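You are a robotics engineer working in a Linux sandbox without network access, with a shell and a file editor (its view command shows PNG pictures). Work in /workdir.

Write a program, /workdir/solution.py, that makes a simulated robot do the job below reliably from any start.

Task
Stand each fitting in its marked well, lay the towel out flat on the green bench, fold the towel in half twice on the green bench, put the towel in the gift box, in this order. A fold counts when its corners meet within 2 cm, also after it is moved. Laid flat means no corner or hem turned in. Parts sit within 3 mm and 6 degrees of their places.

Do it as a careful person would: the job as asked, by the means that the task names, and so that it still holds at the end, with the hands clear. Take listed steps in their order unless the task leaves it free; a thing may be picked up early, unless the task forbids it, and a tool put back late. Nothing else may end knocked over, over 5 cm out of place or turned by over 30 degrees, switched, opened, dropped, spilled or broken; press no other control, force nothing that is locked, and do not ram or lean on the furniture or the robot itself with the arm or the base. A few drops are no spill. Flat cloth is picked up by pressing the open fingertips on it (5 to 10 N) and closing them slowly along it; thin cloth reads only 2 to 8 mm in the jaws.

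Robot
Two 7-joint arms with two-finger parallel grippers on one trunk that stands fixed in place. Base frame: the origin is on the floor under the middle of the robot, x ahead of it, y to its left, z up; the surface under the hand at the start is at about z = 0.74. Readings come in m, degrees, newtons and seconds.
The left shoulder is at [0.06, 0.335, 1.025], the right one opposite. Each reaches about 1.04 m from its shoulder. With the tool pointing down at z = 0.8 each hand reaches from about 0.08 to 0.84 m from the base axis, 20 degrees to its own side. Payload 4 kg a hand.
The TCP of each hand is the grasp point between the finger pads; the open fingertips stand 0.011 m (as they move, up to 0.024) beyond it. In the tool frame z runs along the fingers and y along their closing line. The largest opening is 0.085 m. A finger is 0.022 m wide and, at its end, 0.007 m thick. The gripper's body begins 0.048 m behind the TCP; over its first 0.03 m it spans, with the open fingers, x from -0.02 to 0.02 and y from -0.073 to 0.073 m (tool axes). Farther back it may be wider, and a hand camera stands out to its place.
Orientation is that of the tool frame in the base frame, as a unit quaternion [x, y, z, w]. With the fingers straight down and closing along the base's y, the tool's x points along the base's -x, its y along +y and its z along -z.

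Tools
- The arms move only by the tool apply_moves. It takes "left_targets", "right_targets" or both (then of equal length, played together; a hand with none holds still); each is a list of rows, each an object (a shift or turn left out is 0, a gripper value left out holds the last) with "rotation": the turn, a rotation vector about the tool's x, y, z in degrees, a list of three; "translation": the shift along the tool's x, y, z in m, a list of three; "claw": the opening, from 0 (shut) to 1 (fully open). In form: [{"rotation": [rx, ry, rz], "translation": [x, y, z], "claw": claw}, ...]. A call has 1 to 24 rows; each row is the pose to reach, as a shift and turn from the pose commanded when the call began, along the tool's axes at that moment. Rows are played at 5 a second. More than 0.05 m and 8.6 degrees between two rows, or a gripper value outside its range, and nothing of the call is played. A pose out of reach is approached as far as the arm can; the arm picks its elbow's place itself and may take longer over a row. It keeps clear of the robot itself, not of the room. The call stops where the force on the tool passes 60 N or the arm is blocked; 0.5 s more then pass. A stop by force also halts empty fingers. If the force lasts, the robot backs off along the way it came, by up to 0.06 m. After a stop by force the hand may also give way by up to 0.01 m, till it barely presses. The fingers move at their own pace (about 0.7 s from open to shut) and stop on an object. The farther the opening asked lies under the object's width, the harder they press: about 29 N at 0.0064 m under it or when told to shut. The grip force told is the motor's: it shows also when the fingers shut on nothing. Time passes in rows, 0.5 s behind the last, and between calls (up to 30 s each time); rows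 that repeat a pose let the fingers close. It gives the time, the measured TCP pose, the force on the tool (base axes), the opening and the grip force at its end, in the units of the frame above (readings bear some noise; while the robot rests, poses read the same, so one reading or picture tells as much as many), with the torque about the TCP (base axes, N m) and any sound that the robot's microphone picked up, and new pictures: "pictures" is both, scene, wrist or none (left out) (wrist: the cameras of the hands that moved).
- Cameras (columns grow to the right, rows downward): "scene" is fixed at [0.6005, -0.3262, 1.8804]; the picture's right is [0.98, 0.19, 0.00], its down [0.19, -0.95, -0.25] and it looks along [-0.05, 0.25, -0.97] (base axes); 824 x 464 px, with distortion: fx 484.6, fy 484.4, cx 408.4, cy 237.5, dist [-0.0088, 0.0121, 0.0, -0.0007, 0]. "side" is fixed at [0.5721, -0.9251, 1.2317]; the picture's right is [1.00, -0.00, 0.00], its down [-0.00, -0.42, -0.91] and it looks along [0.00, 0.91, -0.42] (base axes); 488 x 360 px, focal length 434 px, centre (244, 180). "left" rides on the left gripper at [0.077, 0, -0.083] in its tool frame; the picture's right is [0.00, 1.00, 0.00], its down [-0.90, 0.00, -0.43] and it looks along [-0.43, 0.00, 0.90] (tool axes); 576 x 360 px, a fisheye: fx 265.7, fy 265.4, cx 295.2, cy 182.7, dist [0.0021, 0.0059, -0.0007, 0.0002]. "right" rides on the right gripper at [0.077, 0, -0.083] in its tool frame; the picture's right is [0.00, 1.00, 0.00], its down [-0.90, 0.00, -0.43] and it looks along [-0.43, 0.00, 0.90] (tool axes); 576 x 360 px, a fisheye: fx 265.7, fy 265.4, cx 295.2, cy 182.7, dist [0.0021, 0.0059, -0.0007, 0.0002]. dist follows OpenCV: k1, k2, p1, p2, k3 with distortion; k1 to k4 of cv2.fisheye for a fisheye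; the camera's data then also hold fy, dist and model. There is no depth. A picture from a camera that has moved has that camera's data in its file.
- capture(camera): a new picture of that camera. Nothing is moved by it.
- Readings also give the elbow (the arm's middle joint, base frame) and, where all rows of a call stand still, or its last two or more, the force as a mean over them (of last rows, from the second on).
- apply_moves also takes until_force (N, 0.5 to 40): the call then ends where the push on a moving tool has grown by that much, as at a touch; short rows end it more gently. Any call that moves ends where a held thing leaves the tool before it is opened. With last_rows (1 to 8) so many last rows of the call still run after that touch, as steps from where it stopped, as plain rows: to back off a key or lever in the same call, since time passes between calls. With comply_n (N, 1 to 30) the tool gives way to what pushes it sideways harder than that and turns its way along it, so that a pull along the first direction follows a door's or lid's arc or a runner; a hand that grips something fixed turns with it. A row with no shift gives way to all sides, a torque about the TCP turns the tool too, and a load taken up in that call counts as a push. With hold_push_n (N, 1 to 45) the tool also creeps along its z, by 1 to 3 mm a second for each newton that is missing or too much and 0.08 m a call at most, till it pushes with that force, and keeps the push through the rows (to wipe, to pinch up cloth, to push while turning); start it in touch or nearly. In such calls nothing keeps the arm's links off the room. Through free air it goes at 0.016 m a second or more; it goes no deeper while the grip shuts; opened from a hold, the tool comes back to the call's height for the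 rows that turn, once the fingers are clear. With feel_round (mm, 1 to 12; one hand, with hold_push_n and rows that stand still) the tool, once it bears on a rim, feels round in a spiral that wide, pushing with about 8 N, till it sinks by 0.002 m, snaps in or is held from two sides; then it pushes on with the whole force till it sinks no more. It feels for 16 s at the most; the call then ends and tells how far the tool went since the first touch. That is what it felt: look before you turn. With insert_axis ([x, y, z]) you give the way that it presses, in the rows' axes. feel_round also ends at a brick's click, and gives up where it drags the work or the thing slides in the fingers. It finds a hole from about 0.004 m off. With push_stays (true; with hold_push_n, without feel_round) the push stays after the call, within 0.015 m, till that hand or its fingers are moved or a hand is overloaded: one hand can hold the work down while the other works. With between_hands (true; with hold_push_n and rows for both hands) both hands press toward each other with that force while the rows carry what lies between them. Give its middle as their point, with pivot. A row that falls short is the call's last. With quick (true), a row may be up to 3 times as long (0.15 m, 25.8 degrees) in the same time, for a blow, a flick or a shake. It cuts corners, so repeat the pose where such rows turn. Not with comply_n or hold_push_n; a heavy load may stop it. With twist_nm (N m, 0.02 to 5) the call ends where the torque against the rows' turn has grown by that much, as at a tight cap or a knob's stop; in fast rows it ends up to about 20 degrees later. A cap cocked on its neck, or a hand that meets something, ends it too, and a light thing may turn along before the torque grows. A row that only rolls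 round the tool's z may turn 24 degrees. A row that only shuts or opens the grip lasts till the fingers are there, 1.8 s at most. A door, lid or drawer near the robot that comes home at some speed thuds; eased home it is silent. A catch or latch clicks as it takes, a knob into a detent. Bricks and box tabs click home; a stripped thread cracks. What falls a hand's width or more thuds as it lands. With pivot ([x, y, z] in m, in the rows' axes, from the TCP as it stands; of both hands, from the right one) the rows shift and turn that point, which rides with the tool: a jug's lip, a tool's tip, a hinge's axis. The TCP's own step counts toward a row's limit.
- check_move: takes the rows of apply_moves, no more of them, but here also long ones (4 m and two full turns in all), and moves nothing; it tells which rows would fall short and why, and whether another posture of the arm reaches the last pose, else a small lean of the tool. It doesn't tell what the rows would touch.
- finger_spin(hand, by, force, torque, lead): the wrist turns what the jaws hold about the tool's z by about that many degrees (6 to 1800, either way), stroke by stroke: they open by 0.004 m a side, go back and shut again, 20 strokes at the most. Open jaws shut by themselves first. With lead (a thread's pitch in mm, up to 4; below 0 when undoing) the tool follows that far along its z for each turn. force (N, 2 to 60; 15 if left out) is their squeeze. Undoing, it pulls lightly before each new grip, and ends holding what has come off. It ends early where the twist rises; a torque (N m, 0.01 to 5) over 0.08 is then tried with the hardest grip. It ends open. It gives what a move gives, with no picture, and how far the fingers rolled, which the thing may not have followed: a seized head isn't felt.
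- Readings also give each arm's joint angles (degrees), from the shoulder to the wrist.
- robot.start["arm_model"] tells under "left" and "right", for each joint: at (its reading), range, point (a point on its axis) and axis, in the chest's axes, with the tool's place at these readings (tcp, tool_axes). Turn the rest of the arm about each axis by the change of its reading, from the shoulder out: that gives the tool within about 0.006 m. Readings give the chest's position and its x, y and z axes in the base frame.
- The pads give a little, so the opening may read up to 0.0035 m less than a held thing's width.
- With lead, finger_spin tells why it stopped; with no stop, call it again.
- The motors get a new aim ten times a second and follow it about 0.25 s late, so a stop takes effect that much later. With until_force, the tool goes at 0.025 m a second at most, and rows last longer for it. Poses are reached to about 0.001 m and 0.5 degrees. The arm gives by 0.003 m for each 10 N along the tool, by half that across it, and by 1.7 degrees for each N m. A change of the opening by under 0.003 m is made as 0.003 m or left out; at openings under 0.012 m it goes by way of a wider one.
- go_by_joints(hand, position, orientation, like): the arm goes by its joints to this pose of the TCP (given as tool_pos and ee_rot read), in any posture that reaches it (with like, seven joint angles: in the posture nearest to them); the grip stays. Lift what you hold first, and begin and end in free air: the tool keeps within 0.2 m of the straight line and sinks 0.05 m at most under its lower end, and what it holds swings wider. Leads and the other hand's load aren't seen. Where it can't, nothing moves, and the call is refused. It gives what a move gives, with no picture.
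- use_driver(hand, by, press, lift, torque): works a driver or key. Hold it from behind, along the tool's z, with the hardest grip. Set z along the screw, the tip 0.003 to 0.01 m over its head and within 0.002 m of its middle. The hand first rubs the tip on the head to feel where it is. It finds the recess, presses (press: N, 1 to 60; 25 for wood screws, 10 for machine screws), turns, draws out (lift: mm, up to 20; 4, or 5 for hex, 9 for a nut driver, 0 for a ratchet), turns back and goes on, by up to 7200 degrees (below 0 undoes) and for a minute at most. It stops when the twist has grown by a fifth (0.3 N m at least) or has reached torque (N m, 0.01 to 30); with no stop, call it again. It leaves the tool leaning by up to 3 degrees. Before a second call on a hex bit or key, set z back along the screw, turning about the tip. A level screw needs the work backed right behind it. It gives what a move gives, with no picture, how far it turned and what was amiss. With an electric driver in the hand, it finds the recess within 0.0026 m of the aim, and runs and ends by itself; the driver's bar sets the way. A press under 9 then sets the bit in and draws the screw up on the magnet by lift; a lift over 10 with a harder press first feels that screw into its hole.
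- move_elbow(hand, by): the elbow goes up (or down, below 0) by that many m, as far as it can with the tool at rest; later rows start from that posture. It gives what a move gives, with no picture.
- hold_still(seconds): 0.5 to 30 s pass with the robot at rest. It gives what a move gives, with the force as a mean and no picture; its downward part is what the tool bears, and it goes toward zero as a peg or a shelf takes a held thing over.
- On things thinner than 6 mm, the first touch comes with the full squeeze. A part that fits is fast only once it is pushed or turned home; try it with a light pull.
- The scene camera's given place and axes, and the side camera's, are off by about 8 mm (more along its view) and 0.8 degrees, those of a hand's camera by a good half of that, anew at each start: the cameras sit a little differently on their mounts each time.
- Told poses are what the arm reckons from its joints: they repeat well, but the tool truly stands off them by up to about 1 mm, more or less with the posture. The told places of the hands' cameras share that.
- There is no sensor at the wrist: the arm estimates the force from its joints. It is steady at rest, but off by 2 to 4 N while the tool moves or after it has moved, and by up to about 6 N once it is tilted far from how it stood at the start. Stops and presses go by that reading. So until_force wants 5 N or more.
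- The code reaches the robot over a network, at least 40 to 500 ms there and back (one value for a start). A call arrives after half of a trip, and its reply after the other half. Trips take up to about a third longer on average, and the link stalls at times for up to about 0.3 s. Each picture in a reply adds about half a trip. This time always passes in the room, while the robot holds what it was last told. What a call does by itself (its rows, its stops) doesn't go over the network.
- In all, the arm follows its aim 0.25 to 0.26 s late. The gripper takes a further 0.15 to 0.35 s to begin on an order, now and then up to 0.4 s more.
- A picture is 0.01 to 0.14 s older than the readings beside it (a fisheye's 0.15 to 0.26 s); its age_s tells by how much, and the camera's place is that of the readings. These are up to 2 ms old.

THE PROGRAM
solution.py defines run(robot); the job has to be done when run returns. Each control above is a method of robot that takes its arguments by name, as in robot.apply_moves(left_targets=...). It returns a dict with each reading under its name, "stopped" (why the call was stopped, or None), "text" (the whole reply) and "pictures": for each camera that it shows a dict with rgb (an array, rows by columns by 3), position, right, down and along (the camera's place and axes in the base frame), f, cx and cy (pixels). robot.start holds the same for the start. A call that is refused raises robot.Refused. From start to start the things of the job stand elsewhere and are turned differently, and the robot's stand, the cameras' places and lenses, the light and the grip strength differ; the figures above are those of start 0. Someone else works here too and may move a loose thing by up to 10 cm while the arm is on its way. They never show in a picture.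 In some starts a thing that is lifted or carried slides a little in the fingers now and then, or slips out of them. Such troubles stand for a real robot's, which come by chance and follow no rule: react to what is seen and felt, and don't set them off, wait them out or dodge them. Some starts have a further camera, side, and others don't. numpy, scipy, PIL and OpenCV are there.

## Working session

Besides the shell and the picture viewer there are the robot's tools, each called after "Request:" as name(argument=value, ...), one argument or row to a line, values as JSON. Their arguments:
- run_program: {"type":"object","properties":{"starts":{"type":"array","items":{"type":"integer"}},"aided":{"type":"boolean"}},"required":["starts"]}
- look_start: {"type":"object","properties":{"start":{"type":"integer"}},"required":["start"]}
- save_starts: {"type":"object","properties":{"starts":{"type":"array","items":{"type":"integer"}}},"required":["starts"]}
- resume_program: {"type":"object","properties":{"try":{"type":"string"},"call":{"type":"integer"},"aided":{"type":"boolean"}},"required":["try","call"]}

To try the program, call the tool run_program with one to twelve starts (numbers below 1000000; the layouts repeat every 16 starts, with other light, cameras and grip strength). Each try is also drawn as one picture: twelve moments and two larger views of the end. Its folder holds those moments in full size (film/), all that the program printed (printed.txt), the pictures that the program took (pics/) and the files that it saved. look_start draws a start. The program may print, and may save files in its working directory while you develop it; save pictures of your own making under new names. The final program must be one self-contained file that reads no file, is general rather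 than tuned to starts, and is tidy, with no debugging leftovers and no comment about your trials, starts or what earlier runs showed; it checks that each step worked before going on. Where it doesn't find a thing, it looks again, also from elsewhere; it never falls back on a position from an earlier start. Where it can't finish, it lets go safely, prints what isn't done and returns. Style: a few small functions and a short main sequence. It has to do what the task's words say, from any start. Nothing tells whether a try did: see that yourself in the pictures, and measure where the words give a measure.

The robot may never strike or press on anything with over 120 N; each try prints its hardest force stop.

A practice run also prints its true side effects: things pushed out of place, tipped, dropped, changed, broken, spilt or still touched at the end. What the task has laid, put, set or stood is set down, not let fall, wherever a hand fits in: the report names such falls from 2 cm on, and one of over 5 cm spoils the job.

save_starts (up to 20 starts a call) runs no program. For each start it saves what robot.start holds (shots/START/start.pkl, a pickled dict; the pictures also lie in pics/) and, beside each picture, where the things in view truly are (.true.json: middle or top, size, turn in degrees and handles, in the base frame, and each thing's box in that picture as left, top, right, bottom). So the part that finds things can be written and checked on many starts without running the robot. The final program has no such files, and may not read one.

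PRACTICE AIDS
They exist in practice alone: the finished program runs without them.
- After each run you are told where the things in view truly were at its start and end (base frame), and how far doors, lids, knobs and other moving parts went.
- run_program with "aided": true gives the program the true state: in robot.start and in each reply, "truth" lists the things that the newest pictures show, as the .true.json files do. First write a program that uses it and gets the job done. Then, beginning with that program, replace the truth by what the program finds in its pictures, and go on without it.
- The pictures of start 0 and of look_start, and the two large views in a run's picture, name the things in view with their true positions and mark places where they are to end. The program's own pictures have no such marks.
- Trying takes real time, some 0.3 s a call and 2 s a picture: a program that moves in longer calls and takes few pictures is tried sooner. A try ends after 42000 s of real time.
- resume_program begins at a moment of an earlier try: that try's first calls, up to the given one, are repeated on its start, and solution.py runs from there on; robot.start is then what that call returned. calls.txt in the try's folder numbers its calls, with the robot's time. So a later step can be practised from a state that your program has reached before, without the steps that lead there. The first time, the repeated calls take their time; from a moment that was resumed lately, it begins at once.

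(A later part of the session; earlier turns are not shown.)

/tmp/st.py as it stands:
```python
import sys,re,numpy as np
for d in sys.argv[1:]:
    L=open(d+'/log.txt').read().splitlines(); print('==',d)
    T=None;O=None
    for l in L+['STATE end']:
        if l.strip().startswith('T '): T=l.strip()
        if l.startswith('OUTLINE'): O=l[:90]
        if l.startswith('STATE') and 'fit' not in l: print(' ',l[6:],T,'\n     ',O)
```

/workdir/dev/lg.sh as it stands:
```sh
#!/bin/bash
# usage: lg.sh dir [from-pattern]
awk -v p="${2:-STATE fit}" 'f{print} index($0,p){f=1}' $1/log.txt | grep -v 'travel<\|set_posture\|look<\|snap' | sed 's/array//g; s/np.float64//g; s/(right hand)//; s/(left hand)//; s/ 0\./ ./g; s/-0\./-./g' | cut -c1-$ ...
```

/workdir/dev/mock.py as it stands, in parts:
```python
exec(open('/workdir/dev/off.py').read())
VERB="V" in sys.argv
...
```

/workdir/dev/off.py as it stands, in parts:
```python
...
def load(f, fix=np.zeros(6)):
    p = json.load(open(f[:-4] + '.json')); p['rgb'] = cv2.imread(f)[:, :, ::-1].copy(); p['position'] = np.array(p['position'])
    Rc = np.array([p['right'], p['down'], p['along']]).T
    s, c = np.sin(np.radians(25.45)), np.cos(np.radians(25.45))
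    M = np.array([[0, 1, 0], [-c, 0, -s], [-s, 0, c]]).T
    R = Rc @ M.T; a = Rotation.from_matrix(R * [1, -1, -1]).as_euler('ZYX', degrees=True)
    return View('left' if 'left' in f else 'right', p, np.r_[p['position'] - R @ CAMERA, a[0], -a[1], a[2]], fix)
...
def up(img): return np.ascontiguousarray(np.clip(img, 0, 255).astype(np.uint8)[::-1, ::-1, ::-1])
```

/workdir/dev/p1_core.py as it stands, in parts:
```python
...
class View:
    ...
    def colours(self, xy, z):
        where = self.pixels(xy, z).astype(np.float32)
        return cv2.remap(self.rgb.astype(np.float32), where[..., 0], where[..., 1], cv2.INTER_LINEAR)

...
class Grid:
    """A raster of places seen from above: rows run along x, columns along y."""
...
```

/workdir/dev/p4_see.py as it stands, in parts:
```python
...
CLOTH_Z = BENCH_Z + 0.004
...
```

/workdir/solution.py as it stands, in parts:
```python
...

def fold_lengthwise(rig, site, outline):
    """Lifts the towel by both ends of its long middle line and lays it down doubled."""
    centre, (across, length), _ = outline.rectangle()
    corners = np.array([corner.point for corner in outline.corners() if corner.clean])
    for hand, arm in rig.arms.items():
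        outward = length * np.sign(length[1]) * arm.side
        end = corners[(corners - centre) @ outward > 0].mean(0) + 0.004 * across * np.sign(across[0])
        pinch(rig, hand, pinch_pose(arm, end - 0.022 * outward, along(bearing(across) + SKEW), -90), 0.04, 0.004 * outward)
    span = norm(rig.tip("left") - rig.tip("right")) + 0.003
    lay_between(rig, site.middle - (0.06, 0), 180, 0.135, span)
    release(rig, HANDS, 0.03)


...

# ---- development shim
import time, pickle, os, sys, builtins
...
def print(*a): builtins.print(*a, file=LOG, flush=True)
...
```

```bash
cd /workdir; cat > dev/zoom.py <<'E'
exec(open('/workdir/dev/off.py').read())
# usage: zoom.py out cols half  dir:call:x:y ...
out,cols,half=sys.argv[1],int(sys.argv[2]),float(sys.argv[3]); ims=[]
for a in sys.argv[4:]:
    d,n,x,y=a.split(':'); v=load(glob.glob('/workdir/runs/%s/v/%03d_*t.png'%(d,int(n)))[0]); c=np.array([float(x),float(y)])
    im=up(v.colours(Grid(c-half,c+half,half/150).xy,CLOTH_Z)*1.15)[:300,:300].copy(); cv2.putText(im,d[9:]+':'+n,(3,14),0,.5,(255,255,255),1); ims.append(im)
M=np.zeros((300*((len(ims)+cols-1)//cols),300*cols,3),np.uint8)
for k,i in enumerate(ims): M[k//cols*300:k//cols*300+300,k%cols*300:k%cols*300+300]=i
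cv2.imwrite(out,M)
E
for s in 4 11 9; do echo == $s; grep -E '^      T|OUTLINE' runs/011_start$s/log.txt | grep -B1 OUTLINE | grep -v '^--' | cut -c1-130 | awk '/OUTLINE/{print "   ",$3; next}{printf "%s",$0}'; done; grep -n 'PIC' runs/011_start4/log.txt | grep look | tail -32 | head -16 | cut -c1-100
```

```text
== 4
      T [[.346 .248 .753] [.447 .217 .743] [.552 .208 .743] [.385 .253 .761]] 0.19 0.813    0.198
      T [[.469 .222 .76] [.457 .226 .745] [.526 .099 .743] [.532 .23 .797]] 0.19 0.808    0.185
      T [[.427 .245 .743] [.492 .076 .749] [.484 .222 .771] [.41 .357 .757]] 0.23 0.81    0.227
      T [[.424 .244 .746] [.612 .411 .761] [.417 .125 .743] [.649 -.02 .752]] 0.59 0.775    0.585
      T [[.307 .359 .743] [.561 .354 .764] [.563 -.016 .743] [.293 .0 .745]] 0.95 0.764    0.942
      T [[.385 .386 .743] [.624 .364 .765] [.656 .022 .743] [.384 -.007 .745]] 0.93 0.765    0.937
      T [[.309 .372 .743] [.56 .357 .764] [.583 -.015 .743] [.312 -.017 .743]] 1.0 0.764    0.987
      T [[.384 .382 .743] [.621 .358 .767] [.653 .012 .743] [.383 -.01 .743]] 0.93 0.767    0.940
      T [[.298 .348 .743] [.551 .346 .764] [.592 -.021 .743] [.321 -.04 .743]] 1.0 0.764    0.993
      T [[.484 .223 .743] [.431 .138 .748] [.446 .222 .749] [.432 .165 .757]] 0.21 0.798    0.212
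      T [[.459 .038 .743] [.453 .062 .744] [.49 .317 .758] [.491 .26 .754]] 0.28 0.798    0.282
== 11
      T [[.345 .358 .758] [.413 .284 .744] [.527 .159 .752] [.394 .315 .772]] 0.23 0.809    0.222
      T [[.652 .018 .748] [.467 .183 .743] [.569 .484 .746] [.49 .291 .751]] 0.44 0.785    0.425
      T [[.651 .018 .75] [.467 .183 .743] [.583 .48 .743] [.49 .291 .751]] 0.5 0.776    0.496
      T [[.551 .484 .744] [.453 .303 .756] [.627 .004 .743] [.523 .164 .744]] 0.44 0.784    0.420
      T [[.637 .088 .743] [.553 .204 .743] [.632 .522 .744] [.604 .343 .744]] 0.35 0.775    0.327
      T [[.515 .463 .751] [.502 .302 .756] [.609 -.018 .762] [.514 .184 .743]] 0.39 0.768    0.378
      T [[.61 -.029 .743] [.607 .139 .743] [.532 .439 .754] [.464 .285 .766]] 0.42 0.773    0.395
      T [[.618 -.029 .744] [.388 .118 .743] [.61 .442 .751] [.478 .299 .769]] 0.66 0.769    0.646
      T [[.581 .029 .745] [.314 .036 .743] [.316 .425 .743] [.57 .403 .743]] 0.99 0.754    0.975
      T [[.579 .03 .745] [.309 .043 .743] [.315 .421 .752] [.564 .406 .743]] 0.98 0.753    0.968
      T [[.584 .031 .745] [.311 .043 .743] [.309 .403 .768] [.55 .389 .743]] 0.91 0.778    0.912
      T [[.647 .067 .743] [.374 .039 .743] [.378 .434 .743] [.637 .389 .744]] 0.94 0.77    0.931
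== 9
      T [[.404 .263 .758] [.508 .223 .743] [.604 .211 .743] [.457 .27 .757]] 0.18 0.825    0.188
      T [[.39 .119 .743] [.626 -.012 .76] [.474 .325 .754] [.614 .445 .744]] 0.58 0.776    0.567
      T [[.313 .032 .743] [.584 .032 .75] [.283 .228 .748] [.321 .409 .743]] 0.62 0.773    0.606
      T [[.317 .026 .743] [.586 .053 .749] [.266 .225 .748] [.359 .401 .743]] 0.61 0.777    0.603
      T [[.322 .02 .743] [.593 .065 .748] [.267 .228 .747] [.292 .409 .75]] 0.64 0.772    0.625
      T [[.315 .038 .743] [.587 .035 .745] [.58 .432 .743] [.317 .428 .745]] 0.99 0.747    0.976
      T [[.621 .454 .743] [.438 .308 .744] [.631 -.027 .748] [.405 .123 .743]] 0.62 0.766    0.601
      T [[.583 .431 .743] [.313 .424 .743] [.31 .053 .763] [.54 .041 .749]] 0.89 0.778    0.876
      T [[.409 .163 .744] [.644 .015 .748] [.455 .287 .743] [.62 .485 .761]] 0.62 0.769    0.606
408:266 490s(11) look<find_lowest R 0.6711 -0.1280 0.9489 h74 t75 r0 w85.2 F-1,-1,1  PIC
412:268 492s(11) look<find_lowest R 0.5839 -0.1036 0.9787 h75 t75 r0 w85.2 F-1,-1,3  PIC
443:285 526s(3) look<look_at L 0.4156 0.1958 1.0511 h-21 t25 r0 w85.2 F-0,-1,-0  PIC
445:287 528s(4) look<look_at L 0.3402 0.1780 1.0567 h-29 t15 r-0 w85.2 F0,0,1  PIC
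495:312 581s(3) look<look_at L 0.4147 0.1964 1.0519 h-21 t25 r0 w85.2 F-0,0,-0  PIC
497:314 583s(3) look<look_at L 0.3409 0.1782 1.0578 h-30 t15 r0 w85.2 F1,-1,0  PIC
542:338 641s(5) look<look_at L 0.4146 0.1964 1.0510 h-21 t25 r-0 w85.2 F0,-0,-0  PIC
544:340 643s(4) look<look_at L 0.3412 0.1777 1.0574 h-29 t15 r0 w85.2 F-0,1,0  PIC
596:365 695s(3) look<look_at L 0.4150 0.1965 1.0515 h-21 t25 r0 w85.2 F0,-0,0  PIC
598:367 698s(3) look<look_at L 0.3407 0.1783 1.0569 h-29 t15 r-0 w85.2 F0,1,-0  PIC
645:391 762s(4) look<look_at L 0.4143 0.1970 1.0516 h-21 t25 r0 w85.2 F-0,-0,0  PIC
647:393 764s(4) look<look_at L 0.3408 0.1780 1.0579 h-30 t15 r-0 w85.2 F-0,-0,-0  PIC
694:418 818s(3) look<look_at L 0.4154 0.1968 1.0518 h-21 t25 r0 w85.2 F-1,1,-0  PIC
696:420 820s(3) look<look_at L 0.3404 0.1776 1.0568 h-29 t15 r0 w85.2 F-0,1,0  PIC
715:430 848s(7) look<find_lowest R 0.6593 -0.2012 1.0032 h68 t75 r1 w85.2 F-3,-0,2  PIC
719:432 850s(8) look<find_lowest R 0.5750 -0.1688 1.0315 h69 t75 r-0 w85.2 F-2,-1,2  PIC
```

```bash
cd /workdir; python3 dev/zoom.py /tmp/a.png 5 0.05 011_start4:285:.61:.41 011_start4:312:.56:.35 011_start4:365:.56:.36 011_start4:418:.55:.35 011_start9:343:.32:.42 011_start11:391:.62:.43 011_start11:419:.57:.41 011_start11:467:.55:.39 011_start11:493:.637:.39 011_start9:341:.32:.42; ls runs/011_start4/v | sed -n '60,200p' | tr '\n' ' '
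```

```text
143_left.png 153_right.json 153_right.png 155_right.json 155_right.png 158_right.json 158_right.png 160_right.json 160_right.png 163_right.json 163_right.png 165_right.json 165_right.png 167_right.json 167_right.png 169_right.json 169_right.png 171_right.json 171_right.png 173_right.json 173_right.png 176_right.json 176_right.png 178_right.json 178_right.png 180_scene.json 180_scene.png 181_side.json 181_side.png 184_scene.json 184_scene.png 185_side.json 185_side.png 194_left.json 194_left.png 196_left.json 196_left.png 206_right.json 206_right.png 208_right.json 208_right.png 211_right.json 211_right.png 213_right.json 213_right.png 216_right.json 216_right.png 218_right.json 218_right.png 220_right.json 220_right.png 222_right.json 222_right.png 224_scene.json 224_scene.png 225_side.json 225_side.png 228_scene.json 228_scene.png 229_side.json 229_side.png 237_left.json 237_left.png 239_left.json 239_left.png 249_right.json 249_right.png 251_right.json 251_right.png 253_right.json 253_right.png 255_right.json 255_right.png 257_right.json 257_right.png 259_right.json 259_right.png 261_scene.json 261_scene.png 262_side.json 262_side.png 266_right.json 266_right.png 268_right.json 268_right.png 270_scene.json 270_scene.png 271_side.json 271_side.png 275_scene.json 275_scene.png 276_side.json 276_side.png 278_scene.json 278_scene.png 279_side.json 279_side.png 285_left.json 285_left.png 287_left.json 287_left.png 299_scene.json 299_scene.png 300_side.json 300_side.png 302_scene.json 302_scene.png 303_side.json 303_side.png 312_left.json 312_left.png 314_left.json 314_left.png 326_scene.json 326_scene.png 327_side.json 327_side.png 329_scene.json 329_scene.png 330_side.json 330_side.png 338_left.json 338_left.png 340_left.json 340_left.png 352_scene.json 352_scene.png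 353_side.json 353_side.png 355_scene.json 355_scene.png 356_side.json 356_side.png 365_left.json 365_left.png 367_left.json 367_left.png 379_scene.json 379_scene.png 380_side.json 380_side.png 
```

View /tmp/a.png

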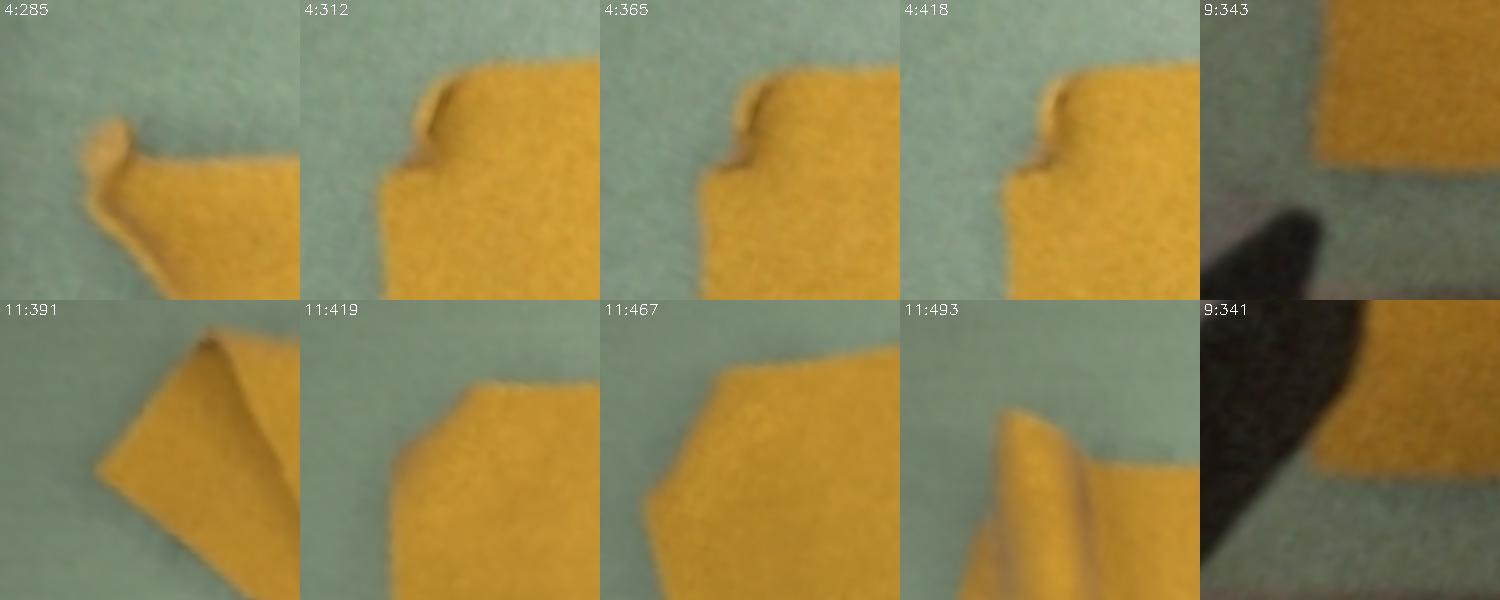

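```bash
cd /workdir; bash dev/lg.sh runs/011_start10 'STATE fold1' 140 | grep -v 'OUTLINE\|^[0-9]* [0-9]*s([0-9]*) *$'; for s in 0 2 12 13; do echo == $s; bash dev/lg.sh runs/011_start$s 'STATE fold1' 120 | grep -E '^      T|STATE|pinch<pinch_end.* w[0-9]{1,2}\.' | awk '/pinch/{w=$0; next} {if (w) {split(w,a," "); print "   pinch", a[5],a[6],a[7],a[11]; w=""}; print}'; done
```

```text
547 1049s(3) pinch<pinch_end L .4696 .4574 .7978 h-0 t0 r-6 w60.5 F-0,-1,2  
548 1052s(9) pinch<pinch_end L .4704 .4582 .7627 h-0 t0 r-6 w60.5 F1,-2,4 !10 : the force on the tool changed by as much as  
      T [[.538 .469 .745] [.532 .474 .743] [.535 .089 .743] [.538 .086 .748]] .5 .774
549 1055s(27) pinch<pinch_end L .4731 .4357 .7715 h-0 t0 r-9 w8.5 F1,2,14  
      T [[.526 .46 .767] [.516 .463 .755] [.532 .091 .743] [.534 .089 .749]] .48 .775
550 1056s(12) pinch<pinch_end L .4719 .4292 .7743 h-0 t-0 r-0 w8.5 F-0,-3,4  
      T [[.527 .453 .772] [.514 .459 .762] [.532 .091 .743] [.534 .089 .749]] .47 .779
      T [[.527 .453 .772] [.515 .459 .762] [.532 .091 .743] [.534 .089 .749]] .47 .779
553 1063s(62) carry<fold_across L .4701 .1466 .7899 h-0 t-1 r-0 w8.5 F-1,-2,2  
      T [[.532 .162 .783] [.523 .167 .771] [.531 .089 .743] [.534 .086 .748]] .26 .796
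554 1064s(7) carry<fold_across L .4697 .1447 .7879 h-0 t-1 r-0 w8.5 F-1,-1,2  
      T [[.531 .16 .782] [.523 .165 .769] [.531 .089 .743] [.534 .086 .748]] .26 .795
557 1065s(13) fold_across<fold_and_box L .4696 .1448 .7880 h-0 t-1 r-0 w40.5 F-1,-2,1  
      T [[.54 .123 .783] [.531 .133 .788] [.531 .089 .743] [.534 .086 .749]] .26 .797
558 1069s(16) fold_across<fold_and_box L .4697 .0745 .8681 h-0 t-0 r-0 w40.5 F-0,-1,2  
      T [[.534 .088 .761] [.53 .102 .766] [.531 .088 .743] [.534 .086 .748]] .26 .782
STATE fold2 564
BOX [ .4442 -.0957  .0827] [ .4452 -.0947  .0827]
570 1088s(4) pinch<pinch_end R .4689 .1132 .7987 h-1 t0 r9 w80.5 F-3,1,0  
571 1091s(24) pinch<pinch_end R .4685 .1151 .7603 h-1 t0 r9 w80.5 F-2,2,1 !10 : the force on the tool changed by as much as 
572 1095s(72) pinch<pinch_end R .4718 .1452 .7709 h-1 t-0 r18 w13.6 F-2,-4,11  
      T [[.531 .122 .771] [.523 .158 .803] [.518 .118 .747] [.526 .12 .752]] .21 .803
573 1096s(28) pinch<pinch_end R .4708 .1536 .7757 h-1 t0 r0 w12.9 F-1,-0,7  
      T [[.529 .132 .787] [.521 .178 .802] [.512 .117 .762] [.523 .123 .77]] .21 .803
      T [[.529 .132 .787] [.521 .177 .802] [.512 .117 .762] [.523 .123 .77]] .21 .803
576 1102s(91) carry<lay R .6135 -.0555 .9600 h-90 t1 r-1 w12.4 F-2,2,-2  
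      T [[.6 -.114 .976] [.649 -.107 .979] [.584 -.107 .942] [.592 -.111 .951]] .07 .986
      T [[.6 -.114 .976] [.65 -.106 .979] [.584 -.107 .942] [.592 -.111 .951]] .07 .986
579 1107s(48) carry<lay R .4109 -.0572 .7850 h-90 t0 r0 w12.4 F1,0,2  
      T [[.396 -.115 .802] [.441 -.11 .807] [.379 -.105 .767] [.388 -.111 .775]] .22 .811
      T [[.395 -.114 .802] [.441 -.109 .807] [.379 -.104 .767] [.388 -.111 .775]] .22 .811
      T [[.395 -.114 .802] [.441 -.109 .807] [.379 -.105 .767] [.388 -.111 .775]] .22 .811
582 1109s(19) box_towel<fold_and_box R .3850 -.0568 .7849 h-90 t-0 r0 w64.9 F-1,1,-0  
      T [[.347 -.117 .763] [.365 -.122 .77] [.361 -.117 .747] [.343 -.112 .75]] .26 .786
585 1111s(10) lift<box_towel R .3851 -.0568 .8749 h-90 t-0 r0 w64.9 F-2,1,-2  
      T [[.347 -.118 .76] [.364 -.122 .77] [.362 -.118 .747] [.344 -.116 .747]] .26 .782
RESULT True
== 0
   pinch .4717 .4021 .7623 w60.0
      T [[.529 .42 .743] [.54 .414 .746] [.523 .025 .751] [.534 .036 .744]] .51 .772
   pinch .4731 .3797 .7685 w8.4
      T [[.519 .402 .754] [.529 .407 .763] [.521 .029 .751] [.533 .039 .744]] .48 .774
   pinch .4715 .3736 .7718 w8.4
      T [[.519 .395 .759] [.529 .4 .769] [.521 .029 .751] [.533 .039 .744]] .47 .776
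      T [[.52 .394 .759] [.529 .399 .769] [.521 .029 .751] [.533 .039 .744]] .47 .777
      T [[.52 .394 .759] [.53 .399 .769] [.521 .029 .751] [.533 .039 .744]] .47 .777
      T [[.515 .105 .778] [.525 .11 .789] [.522 .025 .75] [.533 .036 .743]] .26 .798
      T [[.515 .1 .771] [.525 .105 .783] [.522 .024 .75] [.534 .035 .744]] .26 .791
      T [[.523 .079 .786] [.534 .07 .794] [.522 .024 .75] [.534 .035 .744]] .26 .8
      T [[.522 .037 .763] [.531 .021 .757] [.522 .024 .749] [.534 .035 .743]] .26 .775
STATE fold2 397
   pinch .4651 .0466 .7599 w80.4
      T [[.522 .038 .763] [.531 .021 .757] [.522 .024 .749] [.534 .035 .743]] .26 .775
   pinch .4683 .0767 .7718 w14.8
      T [[.524 .083 .8] [.516 .036 .769] [.511 .046 .757] [.52 .044 .748]] .23 .8
   pinch .4677 .0875 .7784 w13.6
      T [[.52 .103 .806] [.515 .047 .785] [.511 .054 .772] [.52 .051 .764]] .22 .807
      T [[.637 -.16 .984] [.584 -.163 .969] [.586 -.157 .949] [.581 -.167 .94]] .07 .984
      T [[.637 -.16 .984] [.584 -.163 .969] [.586 -.157 .948] [.581 -.167 .94]] .08 .984
      T [[.436 -.159 .811] [.379 -.159 .8] [.382 -.153 .777] [.377 -.163 .767]] .22 .813
      T [[.436 -.159 .811] [.379 -.159 .8] [.381 -.153 .777] [.377 -.163 .767]] .22 .813
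      T [[.363 -.169 .767] [.345 -.171 .762] [.346 -.162 .748] [.364 -.177 .747]] .26 .782
      T [[.362 -.169 .767] [.345 -.171 .757] [.346 -.162 .748] [.364 -.177 .747]] .26 .78
== 2
   pinch .4706 .3516 .7625 w60.4
      T [[.539 .368 .748] [.533 .368 .743] [.531 -.016 .745] [.544 -.02 .749]] .53 .759
   pinch .4728 .3283 .7682 w8.4
      T [[.522 .36 .767] [.51 .359 .747] [.528 -.013 .745] [.541 -.017 .749]] .48 .772
   pinch .4708 .3235 .7732 w8.4
      T [[.524 .352 .77] [.509 .357 .757] [.528 -.013 .745] [.541 -.017 .749]] .48 .777
      T [[.524 .352 .77] [.509 .356 .757] [.528 -.013 .745] [.541 -.017 .749]] .48 .777
      T [[.533 .06 .786] [.524 .063 .779] [.529 -.015 .745] [.541 -.02 .749]] .26 .798
      T [[.534 .054 .779] [.527 .056 .771] [.529 -.017 .745] [.542 -.021 .749]] .27 .791
      T [[.541 .014 .79] [.535 .019 .785] [.529 -.017 .745] [.542 -.021 .749]] .27 .798
      T [[.538 -.023 .759] [.536 -.003 .768] [.529 -.017 .744] [.542 -.021 .749]] .28 .783
STATE fold2 296
   pinch .4747 .0012 .7603 w80.4
      T [[.538 -.023 .759] [.536 -.002 .768] [.529 -.017 .744] [.542 -.021 .748]] .28 .783
   pinch .4763 .0316 .7722 w13.6
      T [[.532 .003 .771] [.534 .047 .794] [.517 .006 .75] [.525 -.004 .75]] .22 .8
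   pinch .4759 .0409 .7771 w13.2
      T [[.532 .014 .783] [.531 .062 .796] [.516 .01 .764] [.521 -.002 .766]] .21 .807
      T [[.505 -.221 .966] [.559 -.215 .973] [.498 -.209 .94] [.488 -.211 .941]] .07 .988
      T [[.505 -.221 .966] [.558 -.215 .973] [.498 -.209 .94] [.488 -.211 .941]] .07 .988
      T [[.505 -.221 .966] [.559 -.215 .973] [.498 -.209 .94] [.488 -.211 .941]] .07 .988
      T [[.307 -.215 .804] [.35 -.217 .803] [.295 -.204 .772] [.287 -.207 .775]] .21 .813
      T [[.26 -.217 .762] [.279 -.219 .771] [.27 -.213 .747] [.254 -.217 .75]] .26 .784
      T [[.259 -.219 .759] [.277 -.22 .769] [.27 -.214 .747] [.254 -.218 .749]] .26 .781
== 12
   pinch .4596 .3591 .7627 w60.4
      T [[.533 -.015 .745] [.539 -.007 .763] [.522 .38 .747] [.524 .375 .743]] .51 .763
   pinch .4623 .3358 .7689 w9.5
      T [[.53 -.01 .744] [.536 -.002 .764] [.506 .37 .756] [.507 .37 .748]] .48 .773
   pinch .4616 .3296 .7743 w8.7
      T [[.53 -.01 .744] [.536 -.002 .764] [.506 .365 .765] [.502 .367 .757]] .47 .781
      T [[.53 -.011 .745] [.536 -.003 .764] [.524 .077 .778] [.523 .079 .768]] .26 .795
      T [[.53 -.012 .745] [.536 -.005 .764] [.525 .072 .774] [.523 .075 .766]] .26 .789
      T [[.53 -.012 .745] [.537 -.004 .763] [.541 .024 .791] [.54 .029 .787]] .26 .797
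      T [[.53 -.012 .744] [.54 -.007 .755] [.54 -.007 .764] [.541 .01 .768]] .26 .782
STATE fold2 295
   pinch .4745 .0135 .7602 w80.2
      T [[.53 -.012 .744] [.54 -.007 .755] [.539 -.008 .764] [.541 .01 .768]] .26 .781
   pinch .4754 .0431 .7698 w16.0
      T [[.523 .038 .743] [.53 .037 .753] [.527 .018 .751] [.529 .057 .808]] .22 .808
   pinch .4740 .0516 .7756 w14.8
      T [[.521 .038 .749] [.528 .038 .761] [.527 .025 .765] [.527 .078 .807]] .21 .807
      T [[.521 .038 .749] [.528 .038 .762] [.527 .025 .765] [.527 .077 .807]] .21 .807
      T [[.521 .038 .749] [.528 .038 .762] [.527 .025 .765] [.527 .078 .807]] .21 .807
      T [[.55 -.195 .93] [.553 -.201 .941] [.542 -.196 .956] [.611 -.215 .98]] .08 .988
      T [[.55 -.195 .93] [.553 -.201 .941] [.542 -.196 .956] [.612 -.215 .98]] .08 .988
      T [[.348 -.195 .753] [.35 -.202 .765] [.339 -.194 .78] [.401 -.219 .806]] .21 .812
      T [[.348 -.195 .753] [.35 -.202 .765] [.339 -.194 .78] [.402 -.219 .806]] .21 .812
      T [[.348 -.195 .753] [.35 -.202 .765] [.339 -.194 .78] [.401 -.219 .806]] .21 .812
      T [[.329 -.204 .747] [.31 -.216 .752] [.307 -.219 .758] [.335 -.23 .782]] .25 .794
      T [[.329 -.204 .747] [.31 -.219 .747] [.309 -.221 .753] [.332 -.23 .781]] .26 .791
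== 13
   pinch .4770 .3871 .7693 w10.0
      T [[.527 .039 .743] [.534 .044 .751] [.534 .405 .771] [.519 .412 .75]] .47 .778
   pinch .4762 .3808 .7739 w8.8
      T [[.527 .039 .743] [.534 .044 .751] [.532 .398 .778] [.518 .406 .76]] .46 .784
      T [[.527 .039 .743] [.534 .044 .751] [.532 .398 .779] [.518 .406 .76]] .46 .784
      T [[.528 .037 .743] [.535 .041 .751] [.533 .111 .784] [.52 .122 .77]] .26 .795
      T [[.528 .037 .743] [.535 .041 .751] [.532 .109 .783] [.519 .12 .769]] .26 .794
      T [[.528 .037 .743] [.535 .041 .752] [.537 .078 .788] [.526 .087 .79]] .26 .795
      T [[.528 .037 .743] [.535 .041 .751] [.532 .044 .758] [.527 .06 .763]] .26 .785
STATE fold2 491
   pinch .4691 .0725 .7600 w80.4
      T [[.528 .037 .743] [.535 .041 .751] [.532 .044 .758] [.526 .06 .763]] .26 .784
   pinch .4725 .1017 .7693 w17.2
      T [[.512 .07 .749] [.514 .056 .751] [.529 .063 .778] [.526 .109 .802]] .22 .802
   pinch .4723 .1111 .7759 w16.8
      T [[.514 .071 .759] [.51 .06 .77] [.533 .083 .801] [.526 .131 .802]] .22 .808
      T [[.514 .071 .76] [.511 .06 .771] [.533 .083 .801] [.526 .131 .802]] .22 .809
      T [[.514 .071 .759] [.511 .06 .77] [.533 .083 .801] [.526 .131 .802]] .22 .809
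      T [[.583 -.148 .934] [.578 -.153 .95] [.608 -.181 .986] [.647 -.168 .981]] .09 .993
      T [[.583 -.147 .934] [.578 -.153 .95] [.608 -.182 .986] [.647 -.168 .981]] .08 .993
      T [[.583 -.147 .934] [.578 -.153 .95] [.608 -.181 .986] [.647 -.168 .981]] .08 .993
      T [[.383 -.145 .757] [.375 -.15 .776] [.398 -.178 .805] [.441 -.168 .806]] .21 .819
      T [[.383 -.145 .757] [.376 -.15 .776] [.398 -.178 .805] [.441 -.168 .806]] .21 .819
      T [[.359 -.169 .747] [.358 -.171 .755] [.362 -.175 .763] [.38 -.17 .768]] .25 .785
      T [[.359 -.169 .747] [.359 -.173 .755] [.362 -.175 .761] [.38 -.17 .768]] .25 .782
```

```bash
cd /workdir; python3 /tmp/st.py runs/008_start{0,1,14,15,7,8} | grep -v OUTLINE; python3 - <<'E'
s=open('runs/008_start0/solution.py').read(); i=s.index('def fold_lengthwise'); print(s[i:s.index('# ---- development')])
E
```

```text
== runs/008_start0
  flat 288 T [[.636 .421 .743] [.366 .418 .743] [.383 .022 .743] [.648 .035 .744]] 0.98 0.75 
  fold1 314 T [[.327 .177 .743] [.344 .206 .745] [.733 .172 .744] [.715 .156 .75]] 0.52 0.772 
  fold2 339 T [[.558 .144 .743] [.56 .178 .743] [.566 .168 .755] [.545 .175 .76]] 0.27 0.773 
  end T [[.539 -.076 .747] [.54 -.05 .748] [.545 -.071 .762] [.513 -.047 .765]] 0.28 0.782 
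== runs/008_start1
  flat 236 T [[.373 .379 .743] [.642 .376 .743] [.644 -.015 .743] [.373 -.015 .743]] 1.0 0.75 
  fold1 262 T [[.328 .125 .744] [.33 .137 .748] [.718 .136 .751] [.715 .132 .745]] 0.5 0.759 
  fold2 287 T [[.58 .083 .743] [.546 .131 .743] [.559 .139 .744] [.586 .099 .754]] 0.28 0.775 
  end T [[.508 -.146 .747] [.494 -.115 .748] [.482 -.095 .747] [.51 -.145 .77]] 0.27 0.783 
== runs/008_start14
  flat 289 T [[.693 -.014 .743] [.423 -.031 .743] [.407 .364 .743] [.674 .374 .745]] 0.99 0.751 
  fold1 315 T [[.756 .13 .752] [.754 .125 .746] [.366 .129 .745] [.369 .142 .75]] 0.5 0.759 
  fold2 340 T [[.59 .141 .743] [.62 .066 .757] [.619 .064 .743] [.563 .136 .743]] 0.29 0.776 
  end T [[.568 -.083 .751] [.61 -.164 .76] [.609 -.154 .747] [.571 -.088 .747]] 0.31 0.785 
== runs/008_start15
  flat 341 T [[.314 .036 .743] [.585 .035 .743] [.581 .431 .743] [.309 .428 .746]] 1.0 0.749 
  fold1 367 T [[.728 .175 .743] [.715 .181 .747] [.325 .178 .749] [.338 .208 .743]] 0.51 0.76 
  fold2 392 T [[.565 .163 .754] [.551 .175 .755] [.552 .158 .743] [.563 .175 .746]] 0.27 0.776 
  end T [[.483 -.054 .76] [.467 -.042 .761] [.488 -.052 .747] [.491 -.042 .754]] 0.25 0.782 
== runs/008_start7
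  flat 243 T [[.35 .08 .744] [.62 .069 .748] [.632 .465 .745] [.357 .467 .743]] 0.99 0.749 
  fold1 269 T [[.753 .225 .744] [.747 .236 .753] [.362 .234 .75] [.366 .23 .743]] 0.52 0.768 
  fold2 294 T [[.605 .21 .748] [.596 .22 .762] [.573 .218 .743] [.601 .207 .743]] 0.27 0.769 
  end T [[.594 -.023 .76] [.581 -.008 .77] [.59 -.018 .747] [.596 -.02 .753]] 0.26 0.775 
== runs/008_start8
  flat 348 T [[.317 -.02 .743] [.587 -.024 .743] [.586 .373 .743] [.309 .366 .743]] 1.0 0.747 
  fold1 374 T [[.724 .086 .745] [.721 .114 .743] [.326 .134 .744] [.331 .121 .743]] 0.53 0.77 
  fold2 399 T [[.579 .095 .743] [.561 .137 .743] [.532 .124 .744] [.568 .07 .743]] 0.3 0.773 
  end T [[.462 -.153 .75] [.43 -.079 .747] [.42 -.092 .747] [.451 -.166 .747]] 0.31 0.779 
def fold_lengthwise(rig, site, outline):
    """Lifts the towel by both ends of its long middle line and lays it down doubled, along x beside the box."""
    centre, (across, length), _ = outline.rectangle()
    corners = np.array([corner.point for corner in outline.corners() if corner.clean])
    for hand, arm in rig.arms.items():
        outward = length * np.sign(length[1]) * arm.side
        end = corners[(corners - centre) @ outward > 0].mean(0) + 0.004 * across * np.sign(across[0])
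        pinch(rig, hand, pinch_pose(arm, end - 0.022 * outward, across, -90), 0.04, 0.004 * outward)
    lay_between(rig, site.middle + (0.05, -0.17), -90, 0.135, line=180)
    release(rig, HANDS, 0.03)


def pinch_across(rig, outline, offset, opening):
    """Takes all layers of the folded towel at both sides, some way from its middle along x."""
    centre, (across, length), size = outline.rectangle()
    for hand, arm in rig.arms.items():
        outward = across * np.sign(across[1]) * arm.side
        place = centre + offset * length * np.sign(length[0]) + (size[0] / 2 - 0.02) * outward
        pinch(rig, hand, pinch_pose(arm, place, length, 90 * arm.side, [SPLAY]), opening, 0.003 * outward, 9)


def fold_across(rig, site, outline):
    """Lifts the doubled towel by its middle and lays it down in four layers."""
    pinch_across(rig, outline, 0.003, 0.045)
    lay_between(rig, site.middle - (0.1, 0.11), 180, 0.195, tilt=SPLAY)
    release(rig, HANDS, 0.035)


def box_towel(rig, site, outline):
    """Lifts the folded towel by its last fold and lays it into the compartment."""
    pinch_across(rig, outline, 0.014 - outline.rectangle()[2][1] / 2, 0.056)
    lay_between(rig, on_box(site.box, COMPARTMENT - (0.082, 0)), 180, 0.185, tilt=SPLAY, low=0.02, path=OVER_RIM)
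    release(rig, HANDS, 0.03)
```

```bash
cd /workdir; for s in 10 0 2 12 13; do grep 'PIC' runs/011_start$s/log.txt | grep 'look<' | tail -2 | cut -d' ' -f1 | tr '\n' ' '; ls runs/011_start$s/v | tail -4 | tr '\n' ' '; echo; done; cat dev/crop.py dev/mont.py
```

```text
587 589 591_scene.json 591_scene.png 592_side.json 592_side.png 
419 421 424_scene.json 424_scene.png 425_side.json 425_side.png 
319 321 324_scene.json 324_scene.png 325_side.json 325_side.png 
319 321 323_scene.json 323_scene.png 324_side.json 324_side.png 
513 515 517_scene.json 517_scene.png 518_side.json 518_side.png 
import sys,cv2,numpy as np,os
# usage: crop.py out cols size files... crops round the orange towel
out,cols,S=sys.argv[1],int(sys.argv[2]),int(sys.argv[3]); ims=[]
for f in sys.argv[4:]:
    i=cv2.imread(f); b,g,r=np.moveaxis(np.log(cv2.GaussianBlur(i.astype(np.float32),(0,0),1)+8),-1,0)
    m=((r-b>.75)&(r-g>.25)).astype(np.uint8); n,l,st,_=cv2.connectedComponentsWithStats(m)
    if n>1:
        k=1+st[1:,4].argmax(); x,y,w,h=st[k,:4]; s=int(max(w,h)*.62)+8; cx,cy=x+w//2,y+h//2
        i=cv2.getRectSubPix(i,(2*s,2*s),(float(cx),float(cy)))
    i=cv2.resize(i,(S,S),interpolation=cv2.INTER_CUBIC)
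    cv2.putText(i,f.split('start')[-1].split('/')[0]+':'+os.path.basename(f)[:-4],(3,14),0,0.45,(255,255,255),1); ims.append(i)
M=np.zeros((S*((len(ims)+cols-1)//cols),S*cols,3),np.uint8)
for k,i in enumerate(ims): M[k//cols*S:k//cols*S+S,k%cols*S:k%cols*S+S]=i
cv2.imwrite(out,M)
import sys,cv2,numpy as np,os
# usage: mont.py out cols scale files...
out,cols,sc=sys.argv[1],int(sys.argv[2]),float(sys.argv[3])
ims=[]
for f in sys.argv[4:]:
    i=cv2.imread(f); i=cv2.resize(i,None,fx=sc,fy=sc,interpolation=cv2.INTER_CUBIC if sc>1 else cv2.INTER_AREA)
    cv2.putText(i,os.path.basename(f)[:-4],(3,14),0,0.45,(255,255,255),1); ims.append(i)
h=max(i.shape[0] for i in ims); w=max(i.shape[1] for i in ims)
M=np.zeros((h*((len(ims)+cols-1)//cols),w*cols,3),np.uint8)
for k,i in enumerate(ims): M[k//cols*h:k//cols*h+i.shape[0],k%cols*w:k%cols*w+i.shape[1]]=i
cv2.imwrite(out,M)
```

```bash
cd /workdir; R=runs/011_start; python3 dev/crop.py /tmp/a.png 5 400 ${R}10/v/{552_side,556_side,564_side,575_side,581_side,587_right,589_right,592_side}.png ${R}0/v/{419_right,421_right}.png ${R}2/v/{319_right,321_right}.png ${R}12/v/{319_right,321_right}.png ${R}13/v/513_right.png; ls ${R}10/v | tail -60 | grep png | tr '\n' ' '
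```

```text
519_side.png 532_scene.png 533_side.png 535_scene.png 536_side.png 541_left.png 543_left.png 544_scene.png 545_side.png 551_scene.png 552_side.png 555_scene.png 556_side.png 560_left.png 562_left.png 563_scene.png 564_side.png 568_right.png 574_scene.png 575_side.png 577_scene.png 578_side.png 580_scene.png 581_side.png 583_scene.png 584_side.png 587_right.png 589_right.png 591_scene.png 592_side.png 
```

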